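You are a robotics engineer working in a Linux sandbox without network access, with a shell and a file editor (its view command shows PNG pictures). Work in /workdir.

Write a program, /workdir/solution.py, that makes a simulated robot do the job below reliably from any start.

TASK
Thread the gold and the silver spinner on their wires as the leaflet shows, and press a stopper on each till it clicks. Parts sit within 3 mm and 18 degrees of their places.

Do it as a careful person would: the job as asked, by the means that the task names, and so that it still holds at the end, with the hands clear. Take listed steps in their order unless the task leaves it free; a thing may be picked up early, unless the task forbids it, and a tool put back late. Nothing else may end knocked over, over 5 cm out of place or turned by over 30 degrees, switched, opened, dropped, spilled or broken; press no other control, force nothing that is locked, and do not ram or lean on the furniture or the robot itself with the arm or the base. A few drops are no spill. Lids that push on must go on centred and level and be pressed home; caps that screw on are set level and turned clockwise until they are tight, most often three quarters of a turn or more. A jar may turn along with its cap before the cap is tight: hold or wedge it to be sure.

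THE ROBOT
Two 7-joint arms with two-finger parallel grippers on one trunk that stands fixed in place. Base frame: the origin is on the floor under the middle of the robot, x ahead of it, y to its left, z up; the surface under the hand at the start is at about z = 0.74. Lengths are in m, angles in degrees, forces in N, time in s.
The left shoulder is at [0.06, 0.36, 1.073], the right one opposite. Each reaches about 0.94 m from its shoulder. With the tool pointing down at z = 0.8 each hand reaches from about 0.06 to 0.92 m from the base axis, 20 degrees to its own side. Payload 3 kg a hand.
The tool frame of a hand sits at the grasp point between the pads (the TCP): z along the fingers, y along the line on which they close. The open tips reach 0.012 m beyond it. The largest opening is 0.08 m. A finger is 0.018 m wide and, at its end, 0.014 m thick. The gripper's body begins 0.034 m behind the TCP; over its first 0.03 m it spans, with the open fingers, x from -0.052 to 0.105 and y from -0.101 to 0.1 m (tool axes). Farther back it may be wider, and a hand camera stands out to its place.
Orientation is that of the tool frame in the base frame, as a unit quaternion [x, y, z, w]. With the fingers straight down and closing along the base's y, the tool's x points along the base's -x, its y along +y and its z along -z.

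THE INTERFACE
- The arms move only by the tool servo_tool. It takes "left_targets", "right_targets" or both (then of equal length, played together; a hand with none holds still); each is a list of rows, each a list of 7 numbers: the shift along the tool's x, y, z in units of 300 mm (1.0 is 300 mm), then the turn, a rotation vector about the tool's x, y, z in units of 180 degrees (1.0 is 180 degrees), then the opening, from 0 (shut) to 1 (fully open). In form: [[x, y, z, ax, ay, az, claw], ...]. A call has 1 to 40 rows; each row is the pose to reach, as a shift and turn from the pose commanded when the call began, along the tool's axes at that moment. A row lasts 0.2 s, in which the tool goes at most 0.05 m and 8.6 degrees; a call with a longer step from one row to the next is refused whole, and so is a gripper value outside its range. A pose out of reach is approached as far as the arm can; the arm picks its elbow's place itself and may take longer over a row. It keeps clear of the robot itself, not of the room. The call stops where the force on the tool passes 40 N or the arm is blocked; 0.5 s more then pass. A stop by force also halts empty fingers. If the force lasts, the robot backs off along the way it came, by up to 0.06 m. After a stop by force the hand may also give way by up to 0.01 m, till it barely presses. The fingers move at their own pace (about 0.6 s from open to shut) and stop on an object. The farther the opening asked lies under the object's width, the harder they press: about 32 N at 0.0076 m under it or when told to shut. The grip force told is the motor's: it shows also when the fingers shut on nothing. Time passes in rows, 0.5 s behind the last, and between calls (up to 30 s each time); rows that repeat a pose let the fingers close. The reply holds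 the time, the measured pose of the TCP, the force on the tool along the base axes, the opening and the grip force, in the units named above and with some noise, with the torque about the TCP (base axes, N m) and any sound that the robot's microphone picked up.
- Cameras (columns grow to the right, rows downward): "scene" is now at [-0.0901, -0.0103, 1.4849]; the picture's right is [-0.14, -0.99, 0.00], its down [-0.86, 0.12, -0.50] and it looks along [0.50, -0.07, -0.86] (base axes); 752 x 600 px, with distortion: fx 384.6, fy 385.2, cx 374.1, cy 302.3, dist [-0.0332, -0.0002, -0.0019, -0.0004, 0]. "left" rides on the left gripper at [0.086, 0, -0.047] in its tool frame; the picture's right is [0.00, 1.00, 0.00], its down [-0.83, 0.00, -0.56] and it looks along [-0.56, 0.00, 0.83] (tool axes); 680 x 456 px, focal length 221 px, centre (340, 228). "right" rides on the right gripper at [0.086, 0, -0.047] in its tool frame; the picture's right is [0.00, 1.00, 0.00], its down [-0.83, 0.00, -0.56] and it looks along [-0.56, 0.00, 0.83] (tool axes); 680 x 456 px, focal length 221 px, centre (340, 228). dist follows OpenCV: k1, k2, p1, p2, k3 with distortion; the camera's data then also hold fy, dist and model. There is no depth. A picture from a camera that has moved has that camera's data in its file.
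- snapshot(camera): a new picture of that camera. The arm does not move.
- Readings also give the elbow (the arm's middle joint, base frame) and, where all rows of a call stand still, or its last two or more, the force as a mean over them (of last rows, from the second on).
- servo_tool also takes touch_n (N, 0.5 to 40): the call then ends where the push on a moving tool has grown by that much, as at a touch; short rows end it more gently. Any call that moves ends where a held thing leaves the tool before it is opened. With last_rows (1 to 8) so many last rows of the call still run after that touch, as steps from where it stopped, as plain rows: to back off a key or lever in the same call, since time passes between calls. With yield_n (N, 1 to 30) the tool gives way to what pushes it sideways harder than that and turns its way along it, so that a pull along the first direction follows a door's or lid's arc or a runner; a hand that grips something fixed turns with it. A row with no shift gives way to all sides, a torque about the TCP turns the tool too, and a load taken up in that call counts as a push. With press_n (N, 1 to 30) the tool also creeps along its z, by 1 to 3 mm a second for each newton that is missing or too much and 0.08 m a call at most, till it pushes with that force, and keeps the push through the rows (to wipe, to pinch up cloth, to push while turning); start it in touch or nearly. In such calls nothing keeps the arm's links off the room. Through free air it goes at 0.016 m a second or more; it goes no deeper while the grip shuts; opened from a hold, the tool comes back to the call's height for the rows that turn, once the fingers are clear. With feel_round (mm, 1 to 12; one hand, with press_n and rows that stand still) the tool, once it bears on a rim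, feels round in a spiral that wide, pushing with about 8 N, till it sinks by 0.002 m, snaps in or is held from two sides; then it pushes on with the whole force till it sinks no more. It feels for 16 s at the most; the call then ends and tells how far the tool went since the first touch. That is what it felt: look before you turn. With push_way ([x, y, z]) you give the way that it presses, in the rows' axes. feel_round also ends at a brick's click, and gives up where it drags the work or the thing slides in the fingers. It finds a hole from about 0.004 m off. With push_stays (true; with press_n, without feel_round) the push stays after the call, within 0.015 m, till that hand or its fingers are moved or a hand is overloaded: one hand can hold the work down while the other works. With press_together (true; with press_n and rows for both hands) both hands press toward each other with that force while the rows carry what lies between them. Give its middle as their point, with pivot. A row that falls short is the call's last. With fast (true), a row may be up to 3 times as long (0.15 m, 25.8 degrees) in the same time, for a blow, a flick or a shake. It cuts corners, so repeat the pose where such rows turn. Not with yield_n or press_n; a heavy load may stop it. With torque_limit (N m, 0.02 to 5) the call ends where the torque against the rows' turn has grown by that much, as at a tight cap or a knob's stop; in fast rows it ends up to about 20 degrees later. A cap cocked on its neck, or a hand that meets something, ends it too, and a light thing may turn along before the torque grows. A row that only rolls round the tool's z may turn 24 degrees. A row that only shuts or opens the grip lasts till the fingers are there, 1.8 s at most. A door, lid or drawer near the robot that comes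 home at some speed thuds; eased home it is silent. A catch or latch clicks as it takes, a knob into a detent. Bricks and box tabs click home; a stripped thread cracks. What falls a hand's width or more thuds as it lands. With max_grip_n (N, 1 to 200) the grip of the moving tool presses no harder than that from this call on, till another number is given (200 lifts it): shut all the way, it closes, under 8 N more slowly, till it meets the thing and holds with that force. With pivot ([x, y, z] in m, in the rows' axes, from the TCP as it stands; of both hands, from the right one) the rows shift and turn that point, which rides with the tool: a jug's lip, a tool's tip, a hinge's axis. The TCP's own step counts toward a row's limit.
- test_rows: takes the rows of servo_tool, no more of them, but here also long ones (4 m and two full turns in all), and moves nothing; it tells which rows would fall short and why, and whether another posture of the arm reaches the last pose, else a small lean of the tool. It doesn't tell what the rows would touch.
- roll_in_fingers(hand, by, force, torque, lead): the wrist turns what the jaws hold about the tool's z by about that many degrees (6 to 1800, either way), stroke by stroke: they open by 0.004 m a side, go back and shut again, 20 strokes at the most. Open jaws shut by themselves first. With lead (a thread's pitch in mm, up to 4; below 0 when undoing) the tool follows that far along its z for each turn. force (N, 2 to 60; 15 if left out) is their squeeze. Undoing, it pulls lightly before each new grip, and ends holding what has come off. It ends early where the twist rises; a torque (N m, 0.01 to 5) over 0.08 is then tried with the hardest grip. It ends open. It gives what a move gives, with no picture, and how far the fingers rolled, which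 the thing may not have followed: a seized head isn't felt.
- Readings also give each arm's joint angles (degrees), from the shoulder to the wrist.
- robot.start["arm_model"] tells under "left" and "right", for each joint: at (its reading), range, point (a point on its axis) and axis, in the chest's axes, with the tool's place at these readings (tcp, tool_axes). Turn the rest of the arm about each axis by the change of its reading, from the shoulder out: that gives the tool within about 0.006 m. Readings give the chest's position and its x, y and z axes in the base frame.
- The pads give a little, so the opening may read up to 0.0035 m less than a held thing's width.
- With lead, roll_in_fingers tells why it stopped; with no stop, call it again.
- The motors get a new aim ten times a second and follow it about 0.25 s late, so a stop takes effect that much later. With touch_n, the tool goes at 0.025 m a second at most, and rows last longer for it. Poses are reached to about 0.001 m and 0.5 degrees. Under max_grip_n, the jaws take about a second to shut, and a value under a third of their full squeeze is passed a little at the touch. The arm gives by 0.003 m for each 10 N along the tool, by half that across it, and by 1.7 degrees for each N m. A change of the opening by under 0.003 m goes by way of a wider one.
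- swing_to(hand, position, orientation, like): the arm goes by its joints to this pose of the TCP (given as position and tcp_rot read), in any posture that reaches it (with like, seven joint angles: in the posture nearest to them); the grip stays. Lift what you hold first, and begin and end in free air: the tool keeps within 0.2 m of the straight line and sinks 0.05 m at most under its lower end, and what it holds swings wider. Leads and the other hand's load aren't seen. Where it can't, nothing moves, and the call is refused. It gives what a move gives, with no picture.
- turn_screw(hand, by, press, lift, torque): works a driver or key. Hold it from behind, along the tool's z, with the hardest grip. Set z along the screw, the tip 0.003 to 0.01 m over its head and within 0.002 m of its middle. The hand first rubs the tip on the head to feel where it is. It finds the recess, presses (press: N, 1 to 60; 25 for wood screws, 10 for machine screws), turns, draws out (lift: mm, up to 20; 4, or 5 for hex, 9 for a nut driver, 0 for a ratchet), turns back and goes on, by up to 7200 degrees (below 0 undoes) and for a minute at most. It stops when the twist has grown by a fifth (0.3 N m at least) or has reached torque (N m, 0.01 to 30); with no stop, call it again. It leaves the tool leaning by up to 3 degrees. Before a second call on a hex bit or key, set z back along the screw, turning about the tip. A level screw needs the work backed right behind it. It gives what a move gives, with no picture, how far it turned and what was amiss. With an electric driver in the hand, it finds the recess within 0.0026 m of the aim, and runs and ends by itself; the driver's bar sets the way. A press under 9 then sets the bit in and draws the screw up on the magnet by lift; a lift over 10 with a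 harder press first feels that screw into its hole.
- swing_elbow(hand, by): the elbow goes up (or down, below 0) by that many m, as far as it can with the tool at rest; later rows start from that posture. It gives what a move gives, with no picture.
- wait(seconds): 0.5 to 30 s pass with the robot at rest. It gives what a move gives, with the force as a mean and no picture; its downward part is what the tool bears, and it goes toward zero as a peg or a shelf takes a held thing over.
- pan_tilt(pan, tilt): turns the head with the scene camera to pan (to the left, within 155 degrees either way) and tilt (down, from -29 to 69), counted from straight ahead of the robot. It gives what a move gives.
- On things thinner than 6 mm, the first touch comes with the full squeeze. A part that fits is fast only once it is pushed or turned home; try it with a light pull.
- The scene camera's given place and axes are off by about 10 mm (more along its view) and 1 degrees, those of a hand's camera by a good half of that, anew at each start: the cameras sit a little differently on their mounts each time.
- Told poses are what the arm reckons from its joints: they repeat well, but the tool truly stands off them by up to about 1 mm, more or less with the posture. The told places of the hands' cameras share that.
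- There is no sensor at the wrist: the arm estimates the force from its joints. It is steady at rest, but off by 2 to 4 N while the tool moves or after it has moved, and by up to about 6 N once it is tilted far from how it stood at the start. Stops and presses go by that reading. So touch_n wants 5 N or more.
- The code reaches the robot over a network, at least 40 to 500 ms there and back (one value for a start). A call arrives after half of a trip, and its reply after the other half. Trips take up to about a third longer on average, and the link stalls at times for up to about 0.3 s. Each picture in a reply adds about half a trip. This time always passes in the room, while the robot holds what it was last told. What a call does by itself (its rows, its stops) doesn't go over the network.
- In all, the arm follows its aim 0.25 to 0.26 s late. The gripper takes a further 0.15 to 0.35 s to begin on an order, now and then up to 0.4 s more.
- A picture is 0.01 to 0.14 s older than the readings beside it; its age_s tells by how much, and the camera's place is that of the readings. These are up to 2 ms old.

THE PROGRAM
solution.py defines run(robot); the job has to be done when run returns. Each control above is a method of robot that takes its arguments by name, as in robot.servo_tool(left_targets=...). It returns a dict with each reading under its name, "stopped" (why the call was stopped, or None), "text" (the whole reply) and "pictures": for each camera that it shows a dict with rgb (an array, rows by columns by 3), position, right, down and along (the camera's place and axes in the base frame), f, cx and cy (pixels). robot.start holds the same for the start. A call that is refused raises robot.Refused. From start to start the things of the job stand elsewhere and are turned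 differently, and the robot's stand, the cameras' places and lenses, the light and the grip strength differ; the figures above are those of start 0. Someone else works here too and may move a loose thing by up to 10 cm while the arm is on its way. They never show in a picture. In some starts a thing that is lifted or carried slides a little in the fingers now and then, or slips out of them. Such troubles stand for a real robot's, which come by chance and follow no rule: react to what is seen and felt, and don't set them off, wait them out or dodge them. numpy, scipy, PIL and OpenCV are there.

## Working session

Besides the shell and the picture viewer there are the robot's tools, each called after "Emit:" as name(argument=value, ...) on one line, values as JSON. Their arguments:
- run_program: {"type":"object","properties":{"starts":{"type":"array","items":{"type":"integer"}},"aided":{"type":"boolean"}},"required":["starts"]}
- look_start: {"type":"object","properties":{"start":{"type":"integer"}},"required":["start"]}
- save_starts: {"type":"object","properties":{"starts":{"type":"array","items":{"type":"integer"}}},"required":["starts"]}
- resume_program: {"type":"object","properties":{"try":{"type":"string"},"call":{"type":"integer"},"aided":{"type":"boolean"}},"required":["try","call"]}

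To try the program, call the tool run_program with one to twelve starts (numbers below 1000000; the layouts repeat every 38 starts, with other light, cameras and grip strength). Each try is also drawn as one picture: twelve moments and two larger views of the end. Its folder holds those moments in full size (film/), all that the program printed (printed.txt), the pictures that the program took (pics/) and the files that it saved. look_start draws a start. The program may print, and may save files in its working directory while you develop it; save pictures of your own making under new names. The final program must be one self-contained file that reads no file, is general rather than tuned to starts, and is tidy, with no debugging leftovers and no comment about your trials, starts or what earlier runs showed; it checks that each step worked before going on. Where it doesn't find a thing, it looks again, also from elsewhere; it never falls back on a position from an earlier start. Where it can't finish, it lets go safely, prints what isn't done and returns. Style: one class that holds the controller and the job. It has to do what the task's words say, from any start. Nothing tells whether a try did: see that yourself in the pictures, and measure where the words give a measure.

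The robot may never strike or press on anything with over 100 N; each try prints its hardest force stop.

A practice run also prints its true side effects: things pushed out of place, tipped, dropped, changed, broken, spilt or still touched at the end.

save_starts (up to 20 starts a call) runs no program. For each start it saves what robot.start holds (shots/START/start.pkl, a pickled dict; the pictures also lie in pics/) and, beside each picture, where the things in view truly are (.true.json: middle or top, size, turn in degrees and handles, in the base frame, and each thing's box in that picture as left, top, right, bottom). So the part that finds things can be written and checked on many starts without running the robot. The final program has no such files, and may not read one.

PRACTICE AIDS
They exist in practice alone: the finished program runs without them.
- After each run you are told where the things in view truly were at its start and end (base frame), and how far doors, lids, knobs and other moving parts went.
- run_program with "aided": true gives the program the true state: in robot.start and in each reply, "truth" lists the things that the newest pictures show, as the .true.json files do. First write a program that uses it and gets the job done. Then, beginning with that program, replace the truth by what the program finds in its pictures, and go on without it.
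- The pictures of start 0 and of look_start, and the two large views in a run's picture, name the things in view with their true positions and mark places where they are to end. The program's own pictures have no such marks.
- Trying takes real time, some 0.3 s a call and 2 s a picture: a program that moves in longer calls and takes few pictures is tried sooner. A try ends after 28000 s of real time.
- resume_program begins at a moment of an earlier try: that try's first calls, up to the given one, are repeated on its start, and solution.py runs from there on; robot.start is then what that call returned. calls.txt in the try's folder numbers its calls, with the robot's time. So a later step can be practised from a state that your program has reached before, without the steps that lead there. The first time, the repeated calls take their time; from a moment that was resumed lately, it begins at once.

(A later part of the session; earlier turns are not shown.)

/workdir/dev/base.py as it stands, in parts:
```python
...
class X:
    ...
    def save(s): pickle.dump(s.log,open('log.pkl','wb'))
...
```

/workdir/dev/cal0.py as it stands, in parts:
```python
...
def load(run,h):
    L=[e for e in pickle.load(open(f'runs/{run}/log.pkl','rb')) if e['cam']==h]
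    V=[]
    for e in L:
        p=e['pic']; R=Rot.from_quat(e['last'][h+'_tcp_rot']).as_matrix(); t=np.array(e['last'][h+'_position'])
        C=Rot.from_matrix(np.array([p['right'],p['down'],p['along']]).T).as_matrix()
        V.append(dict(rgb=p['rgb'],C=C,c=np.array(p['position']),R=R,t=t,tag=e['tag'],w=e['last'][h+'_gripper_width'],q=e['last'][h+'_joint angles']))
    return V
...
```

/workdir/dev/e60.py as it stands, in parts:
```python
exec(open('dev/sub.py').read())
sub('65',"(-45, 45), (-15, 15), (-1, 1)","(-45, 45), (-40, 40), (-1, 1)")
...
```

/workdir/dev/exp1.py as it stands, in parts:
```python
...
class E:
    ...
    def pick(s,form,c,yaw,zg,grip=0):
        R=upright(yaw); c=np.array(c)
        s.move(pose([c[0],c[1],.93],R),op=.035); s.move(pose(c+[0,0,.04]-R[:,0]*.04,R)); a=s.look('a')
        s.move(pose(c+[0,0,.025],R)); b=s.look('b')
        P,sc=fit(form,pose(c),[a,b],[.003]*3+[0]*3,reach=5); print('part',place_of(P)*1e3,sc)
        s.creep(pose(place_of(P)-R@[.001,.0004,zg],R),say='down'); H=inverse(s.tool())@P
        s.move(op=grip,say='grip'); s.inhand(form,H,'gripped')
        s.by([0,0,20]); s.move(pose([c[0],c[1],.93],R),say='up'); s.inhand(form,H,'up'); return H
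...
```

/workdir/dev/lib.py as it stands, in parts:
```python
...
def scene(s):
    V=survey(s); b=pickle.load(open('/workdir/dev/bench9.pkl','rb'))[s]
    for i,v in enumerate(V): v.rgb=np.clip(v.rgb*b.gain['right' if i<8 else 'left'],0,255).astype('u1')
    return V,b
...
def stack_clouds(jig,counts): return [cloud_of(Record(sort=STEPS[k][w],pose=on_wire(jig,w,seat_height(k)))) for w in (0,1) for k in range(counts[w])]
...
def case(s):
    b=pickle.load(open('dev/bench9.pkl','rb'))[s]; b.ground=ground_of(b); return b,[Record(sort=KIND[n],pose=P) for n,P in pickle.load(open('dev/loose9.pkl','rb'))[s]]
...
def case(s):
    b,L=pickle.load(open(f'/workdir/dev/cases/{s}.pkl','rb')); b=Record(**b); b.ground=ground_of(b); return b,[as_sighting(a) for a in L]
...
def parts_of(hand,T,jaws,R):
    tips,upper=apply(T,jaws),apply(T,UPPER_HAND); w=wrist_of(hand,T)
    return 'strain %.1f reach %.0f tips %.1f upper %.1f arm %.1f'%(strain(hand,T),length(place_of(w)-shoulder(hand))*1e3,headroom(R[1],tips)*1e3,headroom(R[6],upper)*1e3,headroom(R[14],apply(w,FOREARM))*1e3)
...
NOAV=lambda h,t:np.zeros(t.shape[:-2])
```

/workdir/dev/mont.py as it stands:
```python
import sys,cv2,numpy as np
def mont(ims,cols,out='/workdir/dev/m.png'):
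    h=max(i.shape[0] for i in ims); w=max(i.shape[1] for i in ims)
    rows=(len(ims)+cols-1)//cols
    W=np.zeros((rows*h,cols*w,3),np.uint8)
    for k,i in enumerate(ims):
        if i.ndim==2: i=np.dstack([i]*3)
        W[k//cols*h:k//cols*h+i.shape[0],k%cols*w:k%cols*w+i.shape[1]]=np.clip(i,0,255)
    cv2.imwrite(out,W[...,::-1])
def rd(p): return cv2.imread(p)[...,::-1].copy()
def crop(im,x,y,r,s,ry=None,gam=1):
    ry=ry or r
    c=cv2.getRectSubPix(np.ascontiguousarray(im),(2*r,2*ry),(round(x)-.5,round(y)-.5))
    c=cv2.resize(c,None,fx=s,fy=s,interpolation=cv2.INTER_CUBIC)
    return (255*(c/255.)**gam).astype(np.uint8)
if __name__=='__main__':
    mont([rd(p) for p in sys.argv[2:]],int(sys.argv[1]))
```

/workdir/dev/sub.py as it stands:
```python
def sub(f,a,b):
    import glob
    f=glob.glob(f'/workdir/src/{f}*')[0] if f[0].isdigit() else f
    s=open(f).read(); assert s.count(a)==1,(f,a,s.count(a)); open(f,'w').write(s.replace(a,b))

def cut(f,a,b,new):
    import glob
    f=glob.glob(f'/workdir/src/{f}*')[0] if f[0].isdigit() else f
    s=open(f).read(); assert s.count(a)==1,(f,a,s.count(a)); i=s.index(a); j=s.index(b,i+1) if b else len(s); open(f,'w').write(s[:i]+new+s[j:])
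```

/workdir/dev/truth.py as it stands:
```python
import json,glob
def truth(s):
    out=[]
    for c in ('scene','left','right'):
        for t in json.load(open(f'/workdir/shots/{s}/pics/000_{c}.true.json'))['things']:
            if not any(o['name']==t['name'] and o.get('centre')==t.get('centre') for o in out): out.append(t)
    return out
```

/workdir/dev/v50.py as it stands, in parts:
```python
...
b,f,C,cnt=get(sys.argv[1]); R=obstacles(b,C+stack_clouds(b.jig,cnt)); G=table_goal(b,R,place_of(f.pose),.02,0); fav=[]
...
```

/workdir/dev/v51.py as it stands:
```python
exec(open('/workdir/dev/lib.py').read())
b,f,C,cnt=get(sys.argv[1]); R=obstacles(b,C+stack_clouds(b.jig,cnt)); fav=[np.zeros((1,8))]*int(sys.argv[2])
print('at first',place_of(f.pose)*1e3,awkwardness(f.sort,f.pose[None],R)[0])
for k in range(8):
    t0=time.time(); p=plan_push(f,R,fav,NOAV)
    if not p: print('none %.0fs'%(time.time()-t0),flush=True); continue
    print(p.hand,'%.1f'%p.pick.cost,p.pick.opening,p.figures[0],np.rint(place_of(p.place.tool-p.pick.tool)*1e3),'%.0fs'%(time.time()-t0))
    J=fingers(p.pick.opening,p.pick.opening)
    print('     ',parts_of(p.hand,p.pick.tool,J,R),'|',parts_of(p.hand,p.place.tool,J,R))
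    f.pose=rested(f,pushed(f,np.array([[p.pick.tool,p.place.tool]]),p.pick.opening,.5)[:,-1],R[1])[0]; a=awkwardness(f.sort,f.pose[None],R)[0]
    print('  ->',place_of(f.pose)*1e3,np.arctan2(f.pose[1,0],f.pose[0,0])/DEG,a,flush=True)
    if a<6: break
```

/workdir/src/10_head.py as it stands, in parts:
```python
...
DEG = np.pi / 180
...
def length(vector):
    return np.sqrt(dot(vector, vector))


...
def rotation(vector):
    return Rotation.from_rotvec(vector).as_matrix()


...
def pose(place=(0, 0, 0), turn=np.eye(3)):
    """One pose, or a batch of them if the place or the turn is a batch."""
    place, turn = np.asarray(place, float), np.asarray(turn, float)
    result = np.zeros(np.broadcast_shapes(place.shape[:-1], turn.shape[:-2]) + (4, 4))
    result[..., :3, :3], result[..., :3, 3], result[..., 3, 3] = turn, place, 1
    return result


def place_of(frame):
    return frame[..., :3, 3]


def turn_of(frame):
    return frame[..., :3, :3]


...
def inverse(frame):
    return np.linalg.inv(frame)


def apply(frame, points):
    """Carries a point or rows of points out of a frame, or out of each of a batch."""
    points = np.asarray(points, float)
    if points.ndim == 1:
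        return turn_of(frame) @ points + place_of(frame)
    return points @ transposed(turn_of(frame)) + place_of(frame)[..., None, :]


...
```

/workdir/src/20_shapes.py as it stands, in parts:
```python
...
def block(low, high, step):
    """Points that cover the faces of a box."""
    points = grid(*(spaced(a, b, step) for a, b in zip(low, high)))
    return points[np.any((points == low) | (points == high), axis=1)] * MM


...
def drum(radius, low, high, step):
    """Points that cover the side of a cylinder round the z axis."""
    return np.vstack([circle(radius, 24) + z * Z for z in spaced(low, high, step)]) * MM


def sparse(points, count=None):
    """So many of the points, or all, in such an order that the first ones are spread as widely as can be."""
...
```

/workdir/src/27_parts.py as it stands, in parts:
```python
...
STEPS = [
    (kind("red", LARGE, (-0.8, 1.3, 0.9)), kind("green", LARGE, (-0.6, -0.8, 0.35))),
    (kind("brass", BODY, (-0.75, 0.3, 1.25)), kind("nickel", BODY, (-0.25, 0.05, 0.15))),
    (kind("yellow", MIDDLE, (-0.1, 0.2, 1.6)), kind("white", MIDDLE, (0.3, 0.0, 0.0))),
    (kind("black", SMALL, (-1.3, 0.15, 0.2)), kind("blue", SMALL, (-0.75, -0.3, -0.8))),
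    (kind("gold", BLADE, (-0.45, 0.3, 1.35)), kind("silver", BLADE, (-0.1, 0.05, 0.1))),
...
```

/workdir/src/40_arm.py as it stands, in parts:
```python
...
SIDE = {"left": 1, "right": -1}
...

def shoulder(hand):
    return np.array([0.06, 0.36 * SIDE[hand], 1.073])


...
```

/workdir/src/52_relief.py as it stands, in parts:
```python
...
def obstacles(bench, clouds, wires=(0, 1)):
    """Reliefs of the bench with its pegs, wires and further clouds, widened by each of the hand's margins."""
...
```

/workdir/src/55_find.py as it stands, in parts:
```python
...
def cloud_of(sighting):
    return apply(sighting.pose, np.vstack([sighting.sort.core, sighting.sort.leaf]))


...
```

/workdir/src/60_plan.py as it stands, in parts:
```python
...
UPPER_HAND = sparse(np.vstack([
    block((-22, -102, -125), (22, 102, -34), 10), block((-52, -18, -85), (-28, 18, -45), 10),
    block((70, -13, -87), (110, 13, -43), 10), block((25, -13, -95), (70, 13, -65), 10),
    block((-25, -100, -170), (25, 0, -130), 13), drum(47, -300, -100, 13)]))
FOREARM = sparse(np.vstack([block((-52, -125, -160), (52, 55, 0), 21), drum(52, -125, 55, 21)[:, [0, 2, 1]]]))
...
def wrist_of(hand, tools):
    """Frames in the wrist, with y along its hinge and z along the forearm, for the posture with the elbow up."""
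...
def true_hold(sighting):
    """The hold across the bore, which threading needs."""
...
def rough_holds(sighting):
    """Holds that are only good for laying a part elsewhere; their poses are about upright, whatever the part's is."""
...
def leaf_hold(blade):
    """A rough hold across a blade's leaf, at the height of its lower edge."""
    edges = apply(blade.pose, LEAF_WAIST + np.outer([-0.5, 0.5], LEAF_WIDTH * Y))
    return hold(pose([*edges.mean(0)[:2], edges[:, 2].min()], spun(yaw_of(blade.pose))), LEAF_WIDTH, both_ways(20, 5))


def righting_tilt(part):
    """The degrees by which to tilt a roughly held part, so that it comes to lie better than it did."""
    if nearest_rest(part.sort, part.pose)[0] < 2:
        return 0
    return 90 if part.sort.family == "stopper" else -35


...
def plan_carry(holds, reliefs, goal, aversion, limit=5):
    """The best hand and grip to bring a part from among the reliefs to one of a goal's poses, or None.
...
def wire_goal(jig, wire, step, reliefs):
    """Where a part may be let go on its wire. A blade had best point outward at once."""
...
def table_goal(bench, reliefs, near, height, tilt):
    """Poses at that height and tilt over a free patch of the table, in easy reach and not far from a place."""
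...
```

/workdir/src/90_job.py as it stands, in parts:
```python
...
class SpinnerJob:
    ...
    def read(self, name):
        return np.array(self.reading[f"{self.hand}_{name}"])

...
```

View /workdir/dev/m.png

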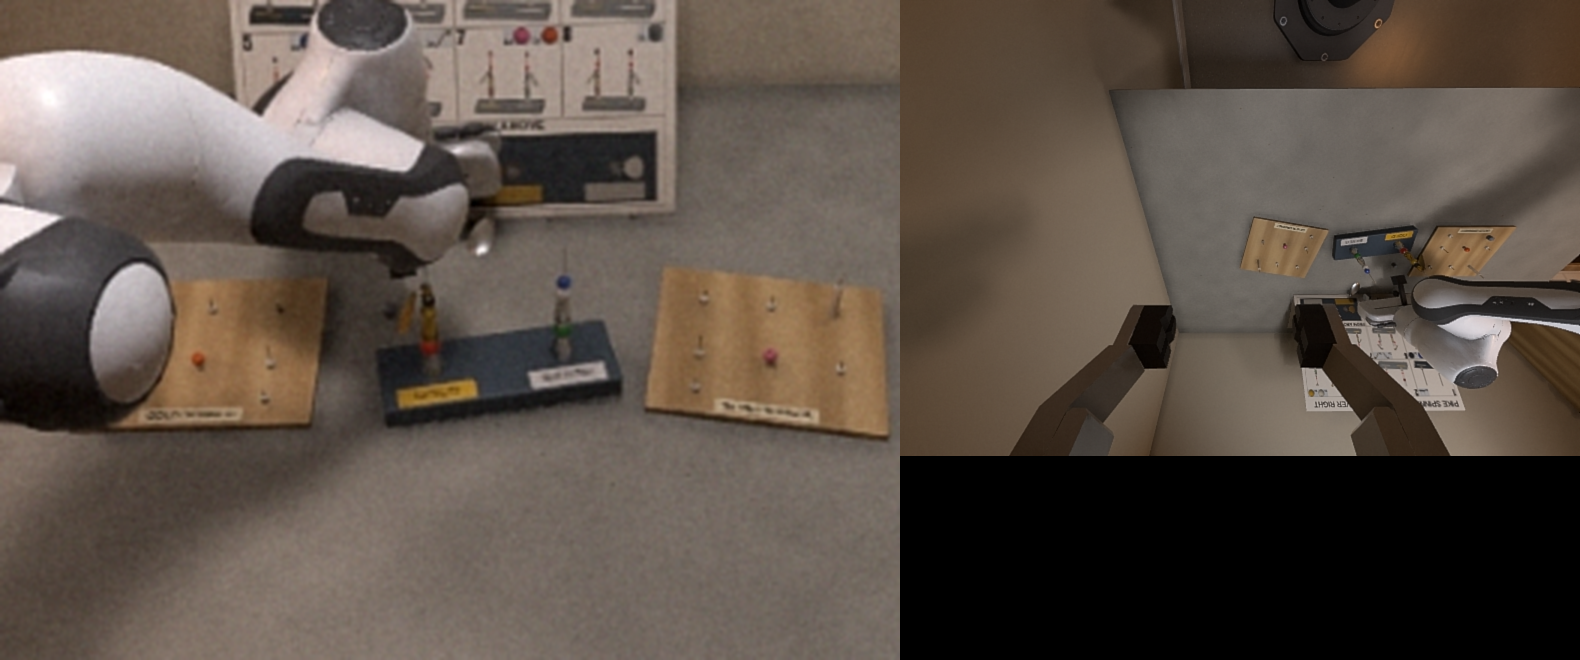

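```bash
cd /workdir; cat > dev/v53.py <<'EOF'
exec(open('/workdir/dev/lib.py').read())
np.set_printoptions(precision=3)
r=pickle.load(open('runs/035_start151/r.pkl','rb'))
M=pickle.load(open('shots/0/start.pkl','rb'))['arm_model']['left']
T=pose(r['left_position'],Rotation.from_quat(r['left_tcp_rot']).as_matrix()); w=wrist_of('left',T); print(w)
A=np.eye(4)
for p,ax,at,q in zip(M['point'],M['axis'],M['at'],r['left_joint angles']):
    p=np.array(p); print((apply(A,p)+r['chest position'])*1e3,turn_of(A)@ax)
    A=A@pose(p,rotation(np.array(ax)*(q-at)*DEG))@pose(-p)
tip=np.array([.6374,.0467,.883]); print(apply(inverse(w),tip)*1e3)
F=apply(w,FOREARM); d=length((F-tip)[:,:2]); o=np.argsort(d)[:12]; print(np.c_[d[o],F[o,2]-tip[2],FOREARM[o]]*1e3)
EOF
python dev/v53.py; grep -n "def sparse" -A8 src/*.py;  grep -n "def block" -A10 src/*.py; grep -n "def drum" -A8 src/*.py
```

```text
[[ 0.503 -0.386  0.758  0.703]
 [-0.326 -0.913 -0.277  0.125]
 [ 0.799 -0.129 -0.591  0.933]
 [ 0.     0.     0.     1.   ]]
[  60.3  360.1 1072.9] [ 0.  0. -1.]
[  60.3  360.1 1072.9] [0.279 0.96  0.   ]
[ 349.424  276.138 1168.969] [-0.915  0.266 -0.304]
[ 370.865  260.525 1090.848] [ 0.309  0.945 -0.105]
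[707.319 132.996 933.292] [-0.751  0.31   0.583]
[707.319 132.996 933.292] [0.482 0.861 0.163]
[814.36   87.19  858.247] [-0.335  0.009  0.942]
[-47.348 103.268  -2.738]
[[  34.619  131.28    52.      55.     -80.   ]
 [  37.387  119.469   52.      55.     -60.   ]
 [  37.396  102.845   31.2     55.     -60.   ]
 [  38.988  143.091   52.      55.    -100.   ]
 [  39.623   89.85    26.      55.     -45.033]
 [  39.704   82.894   13.459   55.     -50.228]
 [  39.898  114.656   31.2     55.     -80.   ]
 [  40.564   74.41    10.4     55.     -40.   ]
 [  41.358   86.221   10.4     55.     -60.   ]
 [  41.547   91.034   31.2     55.     -40.   ]
 [  42.616   73.184   -0.      55.     -52.   ]
 [  43.314   57.785  -10.4     55.     -40.   ]]
src/20_shapes.py:104:def sparse(points, count=None):
src/20_shapes.py-105-    """So many of the points, or all, in such an order that the first ones are spread as widely as can be."""
src/20_shapes.py-106-    chosen, distance = [], np.full(len(points), np.inf)
src/20_shapes.py-107-    for _ in range(count or len(points)):
src/20_shapes.py-108-        chosen.append(points[distance.argmax()])
src/20_shapes.py-109-        distance = np.minimum(distance, np.linalg.norm(points - chosen[-1], axis=1))
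src/20_shapes.py-110-    return np.array(chosen)
src/20_shapes.py-111-
src/20_shapes.py-112-
src/20_shapes.py:89:def block(low, high, step):
src/20_shapes.py-90-    """Points that cover the faces of a box."""
src/20_shapes.py-91-    points = grid(*(spaced(a, b, step) for a, b in zip(low, high)))
src/20_shapes.py-92-    return points[np.any((points == low) | (points == high), axis=1)] * MM
src/20_shapes.py-93-
src/20_shapes.py-94-
src/20_shapes.py-95-def circle(radius, count):
src/20_shapes.py-96-    return radius * spun(np.arange(count) * 360 / count) @ X
src/20_shapes.py-97-
src/20_shapes.py-98-
src/20_shapes.py-99-def drum(radius, low, high, step):
src/20_shapes.py:99:def drum(radius, low, high, step):
src/20_shapes.py-100-    """Points that cover the side of a cylinder round the z axis."""
src/20_shapes.py-101-    return np.vstack([circle(radius, 24) + z * Z for z in spaced(low, high, step)]) * MM
src/20_shapes.py-102-
src/20_shapes.py-103-
src/20_shapes.py-104-def sparse(points, count=None):
src/20_shapes.py-105-    """So many of the points, or all, in such an order that the first ones are spread as widely as can be."""
src/20_shapes.py-106-    chosen, distance = [], np.full(len(points), np.inf)
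src/20_shapes.py-107-    for _ in range(count or len(points)):
```

```bash
cd /workdir; python - <<'EOF'
from PIL import Image
import glob
a=Image.open('start0/pics/000_scene.png').crop((150,0,752,260)).resize((1505,650),Image.LANCZOS)
b=Image.open('shots/3/pics/'+sorted(p.split('/')[-1] for p in glob.glob('shots/3/pics/*scene.png'))[0]).crop((100,0,702,260)).resize((1505,650),Image.LANCZOS)
m=Image.new('RGB',(1505,1300)); m.paste(a,(0,0)); m.paste(b,(0,650)); m.save('/workdir/dev/m.png')
EOF
grep -n "UPPER_HAND\|FOREARM" src/*.py old/src_0*/60_plan.py | cut -c1-170 | head -40; ls old
```

```text
src/60_plan.py:7:UPPER_HAND = sparse(np.vstack([
src/60_plan.py:11:FOREARM = sparse(np.vstack([block((-52, -125, -160), (52, 55, 0), 21), drum(52, -125, 55, 21)[:, [0, 2, 1]]]))
src/60_plan.py:57:    tips, upper = apply(tools, jaws[:count]), apply(tools, UPPER_HAND[:count])
src/60_plan.py:58:    under_arm = headroom(reliefs[14], apply(wrist_of(hand, tools), FOREARM[:count]))
src/60_plan.py:68:    return np.minimum(headroom(reliefs[1], apply(tools, UPPER_HAND)),
src/60_plan.py:69:                      headroom(reliefs[6], apply(wrist_of(hand, tools), FOREARM))) < -12 * MM
src/60_plan.py:109:    body = np.vstack([UPPER_HAND, block((-30, -15 - opening / 2 / MM, 0), (30, 15 + opening / 2 / MM, 40), 15)])
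src/60_plan.py:111:               for points in (apply(tools, body), apply(wrist_of(hand, tools), FOREARM)))
old/src_026/60_plan.py:8:UPPER_HAND = sparse(np.vstack([
old/src_026/60_plan.py:12:FOREARM = sparse(np.vstack([block((-52, -125, -160), (52, 55, 0), 21), drum(52, -125, 55, 21)[:, [0, 2, 1]]]))
old/src_026/60_plan.py:58:    tips, upper = apply(tools, jaws[:count]), apply(tools, UPPER_HAND[:count])
old/src_026/60_plan.py:59:    under_arm = headroom(reliefs[14], apply(wrist_of(hand, tools), FOREARM[:count]))
old/src_026/60_plan.py:99:    body = np.vstack([UPPER_HAND, block((-30, -15 - opening / 2 / MM, 0), (30, 15 + opening / 2 / MM, 40), 15)])
old/src_026/60_plan.py:101:               for points in (apply(tools, body), apply(wrist_of(hand, tools), FOREARM)))
old/src_028/60_plan.py:7:UPPER_HAND = sparse(np.vstack([
old/src_028/60_plan.py:11:FOREARM = sparse(np.vstack([block((-52, -125, -160), (52, 55, 0), 21), drum(52, -125, 55, 21)[:, [0, 2, 1]]]))
old/src_028/60_plan.py:57:    tips, upper = apply(tools, jaws[:count]), apply(tools, UPPER_HAND[:count])
old/src_028/60_plan.py:58:    under_arm = headroom(reliefs[14], apply(wrist_of(hand, tools), FOREARM[:count]))
old/src_028/60_plan.py:102:    body = np.vstack([UPPER_HAND, block((-30, -15 - opening / 2 / MM, 0), (30, 15 + opening / 2 / MM, 40), 15)])
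old/src_028/60_plan.py:104:               for points in (apply(tools, body), apply(wrist_of(hand, tools), FOREARM)))
old/src_030/60_plan.py:7:UPPER_HAND = sparse(np.vstack([
old/src_030/60_plan.py:11:FOREARM = sparse(np.vstack([block((-52, -125, -160), (52, 55, 0), 21), drum(52, -125, 55, 21)[:, [0, 2, 1]]]))
old/src_030/60_plan.py:57:    tips, upper = apply(tools, jaws[:count]), apply(tools, UPPER_HAND[:count])
old/src_030/60_plan.py:58:    under_arm = headroom(reliefs[14], apply(wrist_of(hand, tools), FOREARM[:count]))
old/src_030/60_plan.py:68:    return np.minimum(headroom(reliefs[1], apply(tools, UPPER_HAND)),
old/src_030/60_plan.py:69:                      headroom(reliefs[6], apply(wrist_of(hand, tools), FOREARM))) < -12 * MM
old/src_030/60_plan.py:108:    body = np.vstack([UPPER_HAND, block((-30, -15 - opening / 2 / MM, 0), (30, 15 + opening / 2 / MM, 40), 15)])
old/src_030/60_plan.py:110:               for points in (apply(tools, body), apply(wrist_of(hand, tools), FOREARM)))
old/src_031/60_plan.py:7:UPPER_HAND = sparse(np.vstack([
old/src_031/60_plan.py:11:FOREARM = sparse(np.vstack([block((-52, -125, -160), (52, 55, 0), 21), drum(52, -125, 55, 21)[:, [0, 2, 1]]]))
old/src_031/60_plan.py:57:    tips, upper = apply(tools, jaws[:count]), apply(tools, UPPER_HAND[:count])
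old/src_031/60_plan.py:58:    under_arm = headroom(reliefs[14], apply(wrist_of(hand, tools), FOREARM[:count]))
old/src_031/60_plan.py:68:    return np.minimum(headroom(reliefs[1], apply(tools, UPPER_HAND)),
old/src_031/60_plan.py:69:                      headroom(reliefs[6], apply(wrist_of(hand, tools), FOREARM))) < -12 * MM
old/src_031/60_plan.py:108:    body = np.vstack([UPPER_HAND, block((-30, -15 - opening / 2 / MM, 0), (30, 15 + opening / 2 / MM, 40), 15)])
old/src_031/60_plan.py:110:               for points in (apply(tools, body), apply(wrist_of(hand, tools), FOREARM)))
old/src_032/60_plan.py:7:UPPER_HAND = sparse(np.vstack([
old/src_032/60_plan.py:11:FOREARM = sparse(np.vstack([block((-52, -125, -160), (52, 55, 0), 21), drum(52, -125, 55, 21)[:, [0, 2, 1]]]))
old/src_032/60_plan.py:57:    tips, upper = apply(tools, jaws[:count]), apply(tools, UPPER_HAND[:count])
old/src_032/60_plan.py:58:    under_arm = headroom(reliefs[14], apply(wrist_of(hand, tools), FOREARM[:count]))
solution_033.py
src_026
src_028
src_030
src_031
src_032
src_033
src_rim
```

View /workdir/dev/m.png

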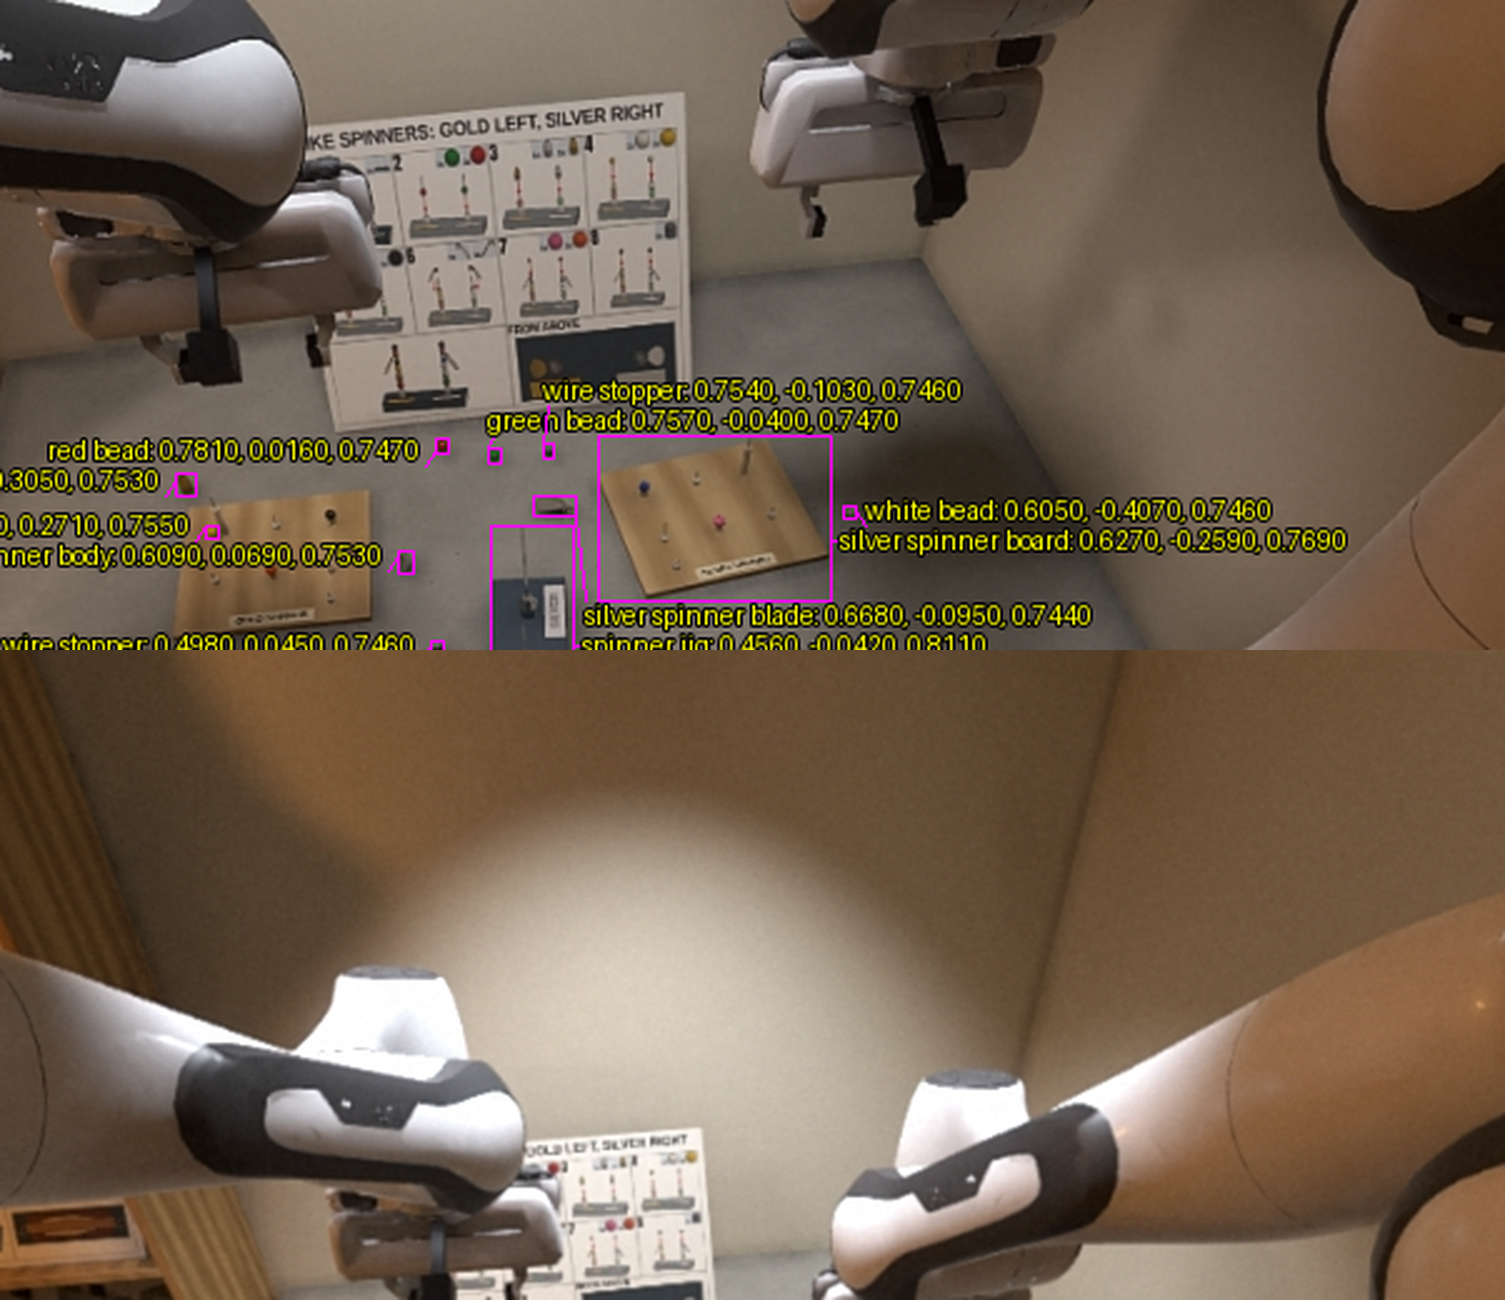

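```bash
cd /workdir; export OMP_NUM_THREADS=1; cat > dev/e61.py <<'EOF'
exec(open('dev/sub.py').read())
sub('60',"UPPER_HAND = sparse(np.vstack([\n","UPPER_HAND = on_both_arms([\n")
sub('60',"drum(47, -300, -100, 13)]))","drum(47, -300, -100, 13)])")
sub('60',"FOREARM = sparse(np.vstack([block((-52, -125, -160), (52, 55, 0), 21), drum(52, -125, 55, 21)[:, [0, 2, 1]]]))","FOREARM = on_both_arms([block((-52, -125, -160), (52, 55, 0), 21), drum(52, -125, 55, 21)[:, [0, 2, 1]]])")
sub('60',"UPPER_HAND[:count]","UPPER_HAND[hand][:count]")
sub('60',"FOREARM[:count]","FOREARM[hand][:count]")
sub('60',"apply(tools, UPPER_HAND))","apply(tools, UPPER_HAND[hand]))")
sub('60',"FOREARM))) < -12","FOREARM[hand]))) < -12")
sub('60',"np.vstack([UPPER_HAND, ","np.vstack([UPPER_HAND[hand], ")
sub('60',"apply(wrist_of(hand, tools), FOREARM)))\n","apply(wrist_of(hand, tools), FOREARM[hand])))\n")
sub('40','''def shoulder(hand):''','''def on_both_arms(clouds):
    """By hand, points that are given for the right arm; the left arm is its mirror image."""
    return {hand: sparse(np.vstack(clouds)) * [1, -side, 1] for hand, side in SIDE.items()}


def shoulder(hand):''')
EOF
python dev/e61.py; grep -n "UPPER_HAND\|FOREARM" src/*.py; awk 'length>120' src/*.py; sed -i 's/apply(T,UPPER_HAND)/apply(T,UPPER_HAND[hand])/; s/apply(w,FOREARM)/apply(w,FOREARM[hand])/' dev/lib.py; ls dev/cases | tr '\n' ' '
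cat > dev/v54.py <<'EOF'
exec(open('/workdir/dev/lib.py').read())
NEW=dict(UPPER_HAND),dict(FOREARM)
def model(new):
    UPPER_HAND['left']=NEW[0]['left' if new else 'right']; FOREARM['left']=NEW[1]['left' if new else 'right']
def best(b,f,C,cnt,wire,step):
    S=stack_clouds(b.jig,cnt); R=obstacles(b,C+S); out=[]
    p=plan_carry([true_hold(f)],R,wire_goal(b.jig,wire,step,obstacles(b,C+S,[1-wire])),NOAV); out.append((p.pick.cost,'thread',p.hand[0],p.place.cost) if p else (99,'-','-',0))
    if out[0][0]>6.5:
        G=table_goal(b,obstacles(b,C+S+[cloud_of(f)]),place_of(f.pose),.02,righting_tilt(f))
        for extra,name,H in [(4,'lay',rough_holds(f))]+([(6,'leaf',[leaf_hold(f)])] if f.sort.family=='blade' else []):
            p=plan_carry(H,R,G,NOAV)
            if p: out.append((p.pick.cost+extra,name,p.hand[0],p.place.cost))
    return min(out)
for s in range(int(sys.argv[1]),38,2):
    b,L=case(s); left=list(L); cnt=[0,0]
    for step,wire in itertools.product(range(7),(0,1)):
        c=[f for f in left if f.sort is STEPS[step][wire]]
        if c:
            f=c[0]; left=[g for g in left if g is not f]; C=[cloud_of(g) for g in left]
            model(1); n=best(b,f,C,cnt,wire,step)
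            if n[0]>7.5 or n[3]>9:
                model(0); o=best(b,f,C,cnt,wire,step); print(s,f.sort.name,np.rint(place_of(f.pose)*1e3),'new %.1f %s %s %.1f'%n,' old %.1f %s %s %.1f'%o,flush=True)
        cnt[wire]+=1
EOF
(timeout 570 python dev/v54.py 0 > dev/o1.txt 2>&1 &) ; timeout 570 python dev/v54.py 1 > dev/o2.txt 2>&1; sleep 3; sort -n dev/o1.txt dev/o2.txt
```

```text
src/60_plan.py:7:UPPER_HAND = on_both_arms([
src/60_plan.py:11:FOREARM = on_both_arms([block((-52, -125, -160), (52, 55, 0), 21), drum(52, -125, 55, 21)[:, [0, 2, 1]]])
src/60_plan.py:57:    tips, upper = apply(tools, jaws[:count]), apply(tools, UPPER_HAND[hand][:count])
src/60_plan.py:58:    under_arm = headroom(reliefs[14], apply(wrist_of(hand, tools), FOREARM[hand][:count]))
src/60_plan.py:68:    return np.minimum(headroom(reliefs[1], apply(tools, UPPER_HAND[hand])),
src/60_plan.py:69:                      headroom(reliefs[6], apply(wrist_of(hand, tools), FOREARM[hand]))) < -12 * MM
src/60_plan.py:109:    body = np.vstack([UPPER_HAND[hand], block((-30, -15 - opening / 2 / MM, 0), (30, 15 + opening / 2 / MM, 40), 15)])
src/60_plan.py:111:               for points in (apply(tools, body), apply(wrist_of(hand, tools), FOREARM[hand])))
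0.pkl 1.pkl 10.pkl 11.pkl 12.pkl 13.pkl 14.pkl 15.pkl 16.pkl 17.pkl 18.pkl 19.pkl 2.pkl 20.pkl 21.pkl 22.pkl 23.pkl 24.pkl 25.pkl 26.pkl 27.pkl 28.pkl 29.pkl 3.pkl 30.pkl 31.pkl 33.pkl 34.pkl 35.pkl 36.pkl 37.pkl 4.pkl 5.pkl 6.pkl 7.pkl 8.pkl 9.pkl h78.pkl h80.pkl h84.pkl h96.pkl         ~~~~^^^
    b,L=case(s); left=list(L); cnt=[0,0]
  File "/workdir/dev/v54.py", line 15, in <module>
  File "<string>", line 101, in case
FileNotFoundError: [Errno 2] No such file or directory: '/workdir/dev/cases/32.pkl'
Traceback (most recent call last):
1 silver blade [744.  -6. 746.] new 11.8 leaf r 0.7  old 11.8 leaf r 0.7
2 gold blade [614. 150. 747.] new 99.0 - - 0.0  old 99.0 - - 0.0
3 gold blade [881.  20. 750.] new 99.0 - - 0.0  old 99.0 - - 0.0
4 silver blade [ 841. -442.  747.] new 99.0 - - 0.0  old 99.0 - - 0.0
5 grey stopper [869.  45. 746.] new 99.0 - - 0.0  old 99.0 - - 0.0
6 grey stopper [ 800. -261.  745.] new 3.0 thread r 13.3  old 3.0 thread r 13.3
6 silver blade [ 796. -135.  747.] new 19.4 lay r 0.4  old 19.4 lay r 0.4
7 gold blade [564.  53. 749.] new 99.0 - - 0.0  old 99.0 - - 0.0
8 nickel body [851.   5. 753.] new 99.0 - - 0.0  old 99.0 - - 0.0
8 red bead [891. -83. 747.] new 99.0 - - 0.0  old 99.0 - - 0.0
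8 silver blade [ 782. -307.  754.] new 19.9 leaf r 0.1  old 19.9 leaf r 0.1
9 silver blade [ 673. -190.  745.] new 99.0 - - 0.0  old 99.0 - - 0.0
11 gold blade [828.   3. 746.] new 18.1 leaf r 0.1  old 18.1 leaf r 0.1
12 silver blade [ 783. -198.  745.] new 99.0 - - 0.0  old 99.0 - - 0.0
13 silver blade [ 771. -123.  746.] new 99.0 - - 0.0  old 99.0 - - 0.0
15 gold blade [880. 126. 747.] new 99.0 - - 0.0  old 99.0 - - 0.0
16 red bead [894. 143. 746.] new 7.9 thread l 0.5  old 7.9 thread l 0.5
18 silver blade [ 781. -104.  744.] new 99.0 - - 0.0  old 99.0 - - 0.0
19 white bead [865. -69. 745.] new 99.0 - - 0.0  old 99.0 - - 0.0
20 silver blade [761. -96. 746.] new 99.0 - - 0.0  old 99.0 - - 0.0
25 grey stopper [ 884. -312.  745.] new 5.8 thread r 10.2  old 5.8 thread r 10.2
29 silver blade [773. -73. 746.] new 99.0 - - 0.0  old 99.0 - - 0.0
31 silver blade [ 865. -293.  744.] new 10.7 leaf r 0.6  old 10.7 leaf r 0.6
35 gold blade [797. 298. 745.] new 99.0 - - 0.0  old 99.0 - - 0.0
37 silver blade [859.  -8. 745.] new 99.0 - - 0.0  old 99.0 - - 0.0
```

```bash
cd /workdir; export OMP_NUM_THREADS=1; sed -i 's/for k in range(8)/for k in range(4)/' dev/v51.py; (for k in 37:silver 5:grey 8:nickel 35:gold; do echo == $k; timeout 230 python dev/v51.py $k 0; done > dev/o1.txt 2>&1 &) ; for k in 3:gold 15:gold 19:white 8:red 2:gold; do echo == $k; timeout 200 python dev/v51.py $k 0; done > dev/o2.txt 2>&1; sleep 20; cat dev/o1.txt dev/o2.txt | cut -c1-140
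```

```text
== 37:silver
at first [859.38  -8.13 744.78] 5478.155673878971
right 28.2 0.006 [342.77  -5.69 -25.71   0.14 111.18   0.2    0.7    0.03] [-13.  32.   0.] 59s
      strain 3.3 reach 713 tips 1.6 upper 4.9 arm 30.3 | strain 3.1 reach 713 tips 1.6 upper 4.9 arm 12.4
  -> [859.27   2.84 746.9 ] -170.06371779765038 4233.099972787479
left 27.6 0.006 [390.    -5.48  23.77   0.97 248.96   0.18   0.62   0.04] [-14. -36.   0.] 60s
      strain 2.4 reach 710 tips 1.6 upper 8.2 arm 22.1 | strain 2.5 reach 710 tips 1.6 upper 8.2 arm 10.4
  -> [860.45  -7.11 746.9 ] -169.69484191505052 4249.305036291989
right 27.9 0.006 [342.18  -5.73 -24.59   0.15 106.57   0.29   0.71   0.03] [-9. 29.  0.] 56s
      strain 2.6 reach 711 tips 1.6 upper 6.7 arm 30.1 | strain 3.1 reach 713 tips 1.6 upper 6.7 arm 12.2
  -> [859.65   2.14 746.9 ] -178.67975210761816 3644.374642299102
== 5:grey
at first [869.2   44.94 745.91] 725.4292597146881
none 45s
none 58s
left 22.5 0.078 [229.18   3.25  -6.86  -0.24 249.07  -0.33   0.82   0.03] [-11. -28.   0.] 46s
      strain 4.7 reach 717 tips 1.6 upper 28.1 arm 14.6 | strain 4.4 reach 717 tips 1.6 upper 16.8 arm 17.0
  -> [866.1   35.69 746.5 ] 45.630768990185786 531.1075123058363
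left 21.6 0.078 [220.15   9.66  -6.03  -0.53 237.36  -0.25   0.76   0.03] [-17. -27.   0.] 58s
      strain 5.8 reach 718 tips 1.6 upper 27.7 arm 6.0 | strain 2.9 reach 712 tips 1.6 upper 15.4 arm 9.2
  -> [855.72  17.65 746.5 ] 52.086634499224466 190.10744680422377
== 8:nickel
at first [851.12   4.88 753.35] 228.87847845707023
none 51s
== 3:gold
at first [880.52  19.98 750.01] 1313.3545838869056
left 15.4 0.006 [186.44  22.36 -14.65   0.82  78.98   0.42   0.34   0.08] [16. 83.  0.] 56s
      strain 2.7 reach 711 tips 1.6 upper 8.9 arm 77.1 | strain 0.7 reach 697 tips 1.6 upper 8.9 arm 84.5
  -> [866.73  65.6  749.25] 91.1336750621948 130.17646322906177
left 4.2 0.006 [175.57  30.8    5.07   0.49 238.22   0.05   0.94   0.12] [ -65. -105.    0.] 57s
      strain 1.7 reach 706 tips 6.3 upper 25.7 arm 54.5 | strain 0.6 reach 688 tips 1.1 upper 9.3 arm 73.5
  -> [817.1  -11.16 755.56] 63.67045018975325 2.9982819918813903
== 15:gold
at first [879.57 126.21 746.51] 7149.00795047864
left 15.5 0.078 [189.12  31.8  -19.28   0.66  82.65  -0.47   0.72   0.08] [10. 77.  0.] 47s
      strain 1.8 reach 705 tips 1.6 upper 8.9 arm 63.6 | strain 1.2 reach 689 tips 1.6 upper 17.9 arm 69.8
  -> [859.99 181.83 746.9 ] -72.43467252643943 28.11626987341253
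left 2.0 0.006 [202.85  16.4  -16.05   0.51  97.13  -0.27   0.76   0.07] [-9. 73.  0.] 50s
      strain 1.9 reach 707 tips 1.6 upper 11.4 arm 94.7 | strain 0.6 reach 682 tips 1.6 upper 17.8 arm 105.4
  -> [841.39 232.52 746.9 ] -53.264672029657405 0.8441158734393872
== 19:white
at first [865.29 -68.65 745.38] 1133.9666016756369
right 4.9 0.078 [ 56.19 -18.44  -1.06   0.11 110.68  -0.13   0.81   0.05] [-16.  43.   0.] 92s
      strain 1.5 reach 706 tips 1.6 upper 9.2 arm 29.6 | strain 1.4 reach 705 tips 1.6 upper 22.5 arm 9.7
  -> [846.49 -39.74 746.4 ] -111.35200423768964 6.852812428247741
right 1.9 0.006 [129.84   4.72  15.07   0.46 113.58  -0.19   0.88   0.09] [-37.  85.   0.] 95s
      strain 2.9 reach 712 tips 1.6 upper 22.8 arm 15.2 | strain 2.8 reach 712 tips 1.6 upper 22.8 arm 15.4
  -> [807.4   28.54 746.4 ] -28.168910615492297 0.4229597609992459
== 8:red
at first [891.14 -82.8  746.83] 10.768515314636032
right 4.4 0.078 [178.58  24.67  -2.37   0.33 281.19  -0.32   0.72   0.03] [  7. -33.   0.] 60s
      strain 3.1 reach 712 tips 1.8 upper 15.6 arm 89.7 | strain 2.2 reach 709 tips 1.6 upper 19.1 arm 89.8
  -> [ 895.45 -107.21  747.4 ] -133.7155616637182 4.903562734548813
== 2:gold
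at first [614.25 150.21 746.6 ] 180.7798470315683
left 0.9 0.006 [209.55  -0.26  17.23   0.21 179.02  -0.1    0.86   0.04] [-36.   1.   0.] 24s
      strain 0.1 reach 593 tips 1.6 upper 23.4 arm 148.5 | strain 0.1 reach 560 tips 1.6 upper 23.4 arm 148.9
  -> [591.14 150.73 755.09] 166.07865181893072 0.3481285197527174
```

```bash
cd /workdir; tail -12 dev/o1.txt | cut -c1-140; for d in runs/0{28,29,30,31,32}_start*; do s=${d##*start}; l=$((s%38)); if [ $l = 5 -o $l = 8 ] && [ -f $d/out.txt ]; then echo "== $d ($l)"; grep -E "=====|plan_push|choose_plan|plan_shove|blocked|END" $d/out.txt | awk '/=====/{h=$0;next} {if(h){print h;h=""}; print}' | cut -c1-130 | tail -28; fi; done
```

```text
at first [869.2   44.94 745.91] 725.4292597146881
none 45s
none 58s
left 22.5 0.078 [229.18   3.25  -6.86  -0.24 249.07  -0.33   0.82   0.03] [-11. -28.   0.] 46s
      strain 4.7 reach 717 tips 1.6 upper 28.1 arm 14.6 | strain 4.4 reach 717 tips 1.6 upper 16.8 arm 17.0
  -> [866.1   35.69 746.5 ] 45.630768990185786 531.1075123058363
left 21.6 0.078 [220.15   9.66  -6.03  -0.53 237.36  -0.25   0.76   0.03] [-17. -27.   0.] 58s
      strain 5.8 reach 718 tips 1.6 upper 27.7 arm 6.0 | strain 2.9 reach 712 tips 1.6 upper 15.4 arm 9.2
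  -> [855.72  17.65 746.5 ] 52.086634499224466 190.10744680422377
== 8:nickel
at first [851.12   4.88 753.35] 228.87847845707023
none 51s
== runs/028_start43 (5)
Setback: the left hand didn't arrive (stopped in row 4 (left hand): the arm was blocked (forearm on something outside); the comman
 818  1408 ===== grey stopper
 818  1408 plan_push l c29.3 o78 lean34 by [29.9  2.6] -> [888.   58.  745.9] t90 y81 (17s)
 820  1408 plan_shove l c16.0 lean25 slide 28 
 822  1408 choose_plan shove 17.3 (20s)
 837  1453 plan_push l c26.5 o78 lean38 by [28.8  8.5] -> [895.3  57.1 746.5] t0 y-25 (20s)
 839  1453 plan_shove l c21.1 lean25 slide 28 (3s)
 841  1453 choose_plan push 17.3 (23s)
 849  1487 plan_push l c29.2 o78 lean34 by [29.7  4.5] -> [889.2  57.4 746.1] t90 y-126 (15s)
 851  1487 plan_shove l c15.3 lean25 slide 28 (3s)
 853  1487 choose_plan shove 17.1 (19s)
 863  1524 plan_push l c29.5 o78 lean35 by [29.5  5.4] -> [889.4  57.6 746.2] t90 y-132 (17s)
 865  1524 plan_shove l c15.7 lean25 slide 28 
 867  1524 choose_plan shove 17.2 (20s)
 877  1562 ===== grey stopper
 879  1562 choose_plan lay 10.8 
 886  1575 ===== grey stopper
 942  1691 plan_push l c28.3 o78 lean32 by [ 2.2 36.1] -> [883.1  74.5 745.4] t90 y167 (19s)
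 944  1691 plan_shove NONE 
 944  1691 choose_plan lay 17.1 (22s)
 952  1728 ===== grey stopper
 998  1812 plan_push l c27.9 o78 lean30 by [ 0.6 36.9] -> [881.3  76.4 745.3] t90 y163 (22s)
1002  1845 plan_shove NONE (3s)
1002  1845 choose_plan push 17.8 (26s)
1034  1905 ===== grey stopper
1118  2061 plan_push NONE (5s)
1118  2061 plan_shove NONE 
1141  2118 END cpu 897 [7, 6]
== runs/029_start8 (8)
 137   289 END cpu 90 [0, 0]
== runs/030_start43 (5)
 668   973 ===== grey stopper
 668   973 plan_push NONE (20s)
 668   973 plan_shove l c14.3 to [751.3 -31.3 740. ] t0 y-77 (10s)
 672  1009 choose_plan shove 12.8 (31s)
 676  1015 plan_push NONE (19s)
 676  1015 plan_shove l c13.1 to [751.3 -31.3 740. ] t0 y-77 (11s)
 678  1015 choose_plan shove 12.4 (30s)
 823  1262 ===== grey stopper
 973  1465 END cpu 450 [7, 7]
== runs/030_start46 (8)
 446  1054 plan_push r c17.8 o78 lean14 by [ 20.1 -54.2] -> [854.2 -58.6 746.2] t90 y-159 (10s)
 448  1054 choose_plan push 14.4 (11s)
 458  1080 plan_push r c18.1 o78 lean14 by [ 20.9 -53. ] -> [854.8 -57.4 746.2] t90 y-174 (8s)
 460  1080 plan_shove NONE (9s)
 460  1080 choose_plan push 14.5 (17s)
 472  1117 ===== nickel body
 487  1133 choose_plan lay 11.4 
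 503  1158 choose_plan lay 12.0 
 514  1170 choose_plan lay 11.4 
 810  1575 ===== silver blade
 814  1584 plan_push r c1.9 o6 lean8 by [-59.5 -74.8] -> [ 741.9 -381.3  755. ] t41 y6 (16s)
 816  1584 choose_plan push 7.1 (19s)
 831  1620 choose_plan lay by the leaf 7.5 (5s)
 841  1641 choose_plan lay by the leaf 6.4 (4s)
 933  1783 ===== orange bead
 966  1824 choose_plan lay 4.8 
 978  1839 choose_plan lay 4.4 
1130  2048 ===== grey stopper
1130  2048 plan_push l c44.7 o78 lean19 by [ 12.1 -53. ] -> [699.4 -65.4 746.8] t0 y0 (24s)
1132  2048 plan_shove l c3.9 to [789.5   8.9 740. ] t0 y-107 (25s)
1134  2048 choose_plan shove 9.3 (49s)
1139  2105 plan_push l c44.4 o78 lean15 by [ 19.8 -41.7] -> [699.4 -65.4 746.8] t0 y0 (25s)
1141  2105 plan_shove l c6.7 to [782.3  22.3 740. ] t0 y-107 (24s)
1143  2105 choose_plan shove 10.2 (50s)
1218  2270 ===== grey stopper
1222  2270 plan_push l c5.2 o78 lean22 by [-19.6 -67.6] -> [699.8 -89.5 746.8] t0 y66 (24s)
1224  2270 choose_plan push 8.2 (24s)
1348  2477 END cpu 928 [7, 7]
== runs/030_start8 (8)
 497  1422 plan_push NONE (9s)
 497  1422 plan_shove NONE (7s)
 499  1449 ===== nickel body
 510  1469 plan_push NONE (11s)
 510  1469 plan_shove NONE (7s)
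 512  1498 ===== nickel body
 523  1518 plan_push NONE (11s)
 523  1518 plan_shove NONE (6s)
 525  1549 ===== nickel body
 536  1569 plan_push NONE (9s)
 536  1569 plan_shove NONE (6s)
 538  1595 ===== nickel body
 549  1614 plan_push NONE (9s)
 549  1614 plan_shove NONE (6s)
 551  1641 ===== nickel body
 562  1661 plan_push NONE (8s)
 562  1661 plan_shove NONE 
 564  1678 ===== nickel body
 575  1698 plan_push NONE (10s)
 575  1698 plan_shove NONE (7s)
 577  1725 ===== nickel body
 588  1744 plan_push NONE (11s)
 588  1744 plan_shove NONE (7s)
 590  1774 ===== nickel body
 601  1793 plan_push NONE (11s)
 601  1793 plan_shove NONE 
 782  2092 ===== grey stopper
 831  2165 END cpu 1053 [7, 1]
== runs/031_start84 (8)
 461  1206 plan_push NONE (5s)
 461  1206 plan_shove NONE (8s)
 463  1226 ===== nickel body
 475  1250 plan_push NONE (6s)
 475  1250 plan_shove NONE (10s)
 477  1280 ===== nickel body
 489  1303 plan_push NONE (8s)
 489  1303 plan_shove NONE (10s)
 491  1337 ===== nickel body
 503  1360 plan_push NONE (8s)
 503  1360 plan_shove NONE (10s)
 505  1392 ===== nickel body
 517  1416 plan_push NONE (7s)
 517  1416 plan_shove NONE (10s)
 519  1445 ===== nickel body
 531  1469 plan_push NONE (9s)
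 531  1469 plan_shove NONE (9s)
 533  1501 ===== nickel body
 545  1525 plan_push NONE (13s)
 545  1525 plan_shove NONE (10s)
 547  1553 ===== nickel body
 559  1577 plan_push NONE (13s)
 559  1577 plan_shove NONE (9s)
 561  1611 ===== nickel body
 573  1635 plan_push NONE (10s)
 573  1635 plan_shove NONE (7s)
 775  1997 ===== grey stopper
 855  2138 END cpu 798 [7, 1]
== runs/032_start119 (5)
 719  1045 ===== grey stopper
 719  1045 plan_push NONE (15s)
 719  1045 plan_shove l c12.0 to [750.8 -30.4 740. ] t0 y-77 (12s)
 723  1078 choose_plan shove 12.0 (26s)
 727  1084 plan_push NONE (16s)
 727  1084 plan_shove l c12.3 to [750.8 -30.4 740. ] t0 y-77 (10s)
 729  1084 choose_plan shove 12.1 (26s)
 805  1213 ===== grey stopper
 807  1220 plan_push NONE (17s)
 807  1220 plan_shove NONE 
 819  1255 ===== grey stopper
 835  1276 plan_push l c9.1 o78 lean33 by [-15.8  79.7] -> [854.9 115.4 747.3] t0 y-13 (19s)
 837  1276 choose_plan push 9.5 (20s)
 849  1312 plan_push l c8.3 o78 lean33 by [-33.2  76.5] -> [839.6 114.2 747. ] t0 y-16 (19s)
 851  1312 choose_plan push 9.3 (20s)
 949  1471 ===== grey stopper
 970  1501 choose_plan lay 4.2 
1004  1545 choose_plan lay 4.1 
1086  1651 ===== grey stopper
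1197  1821 END cpu 621 [7, 7]
```

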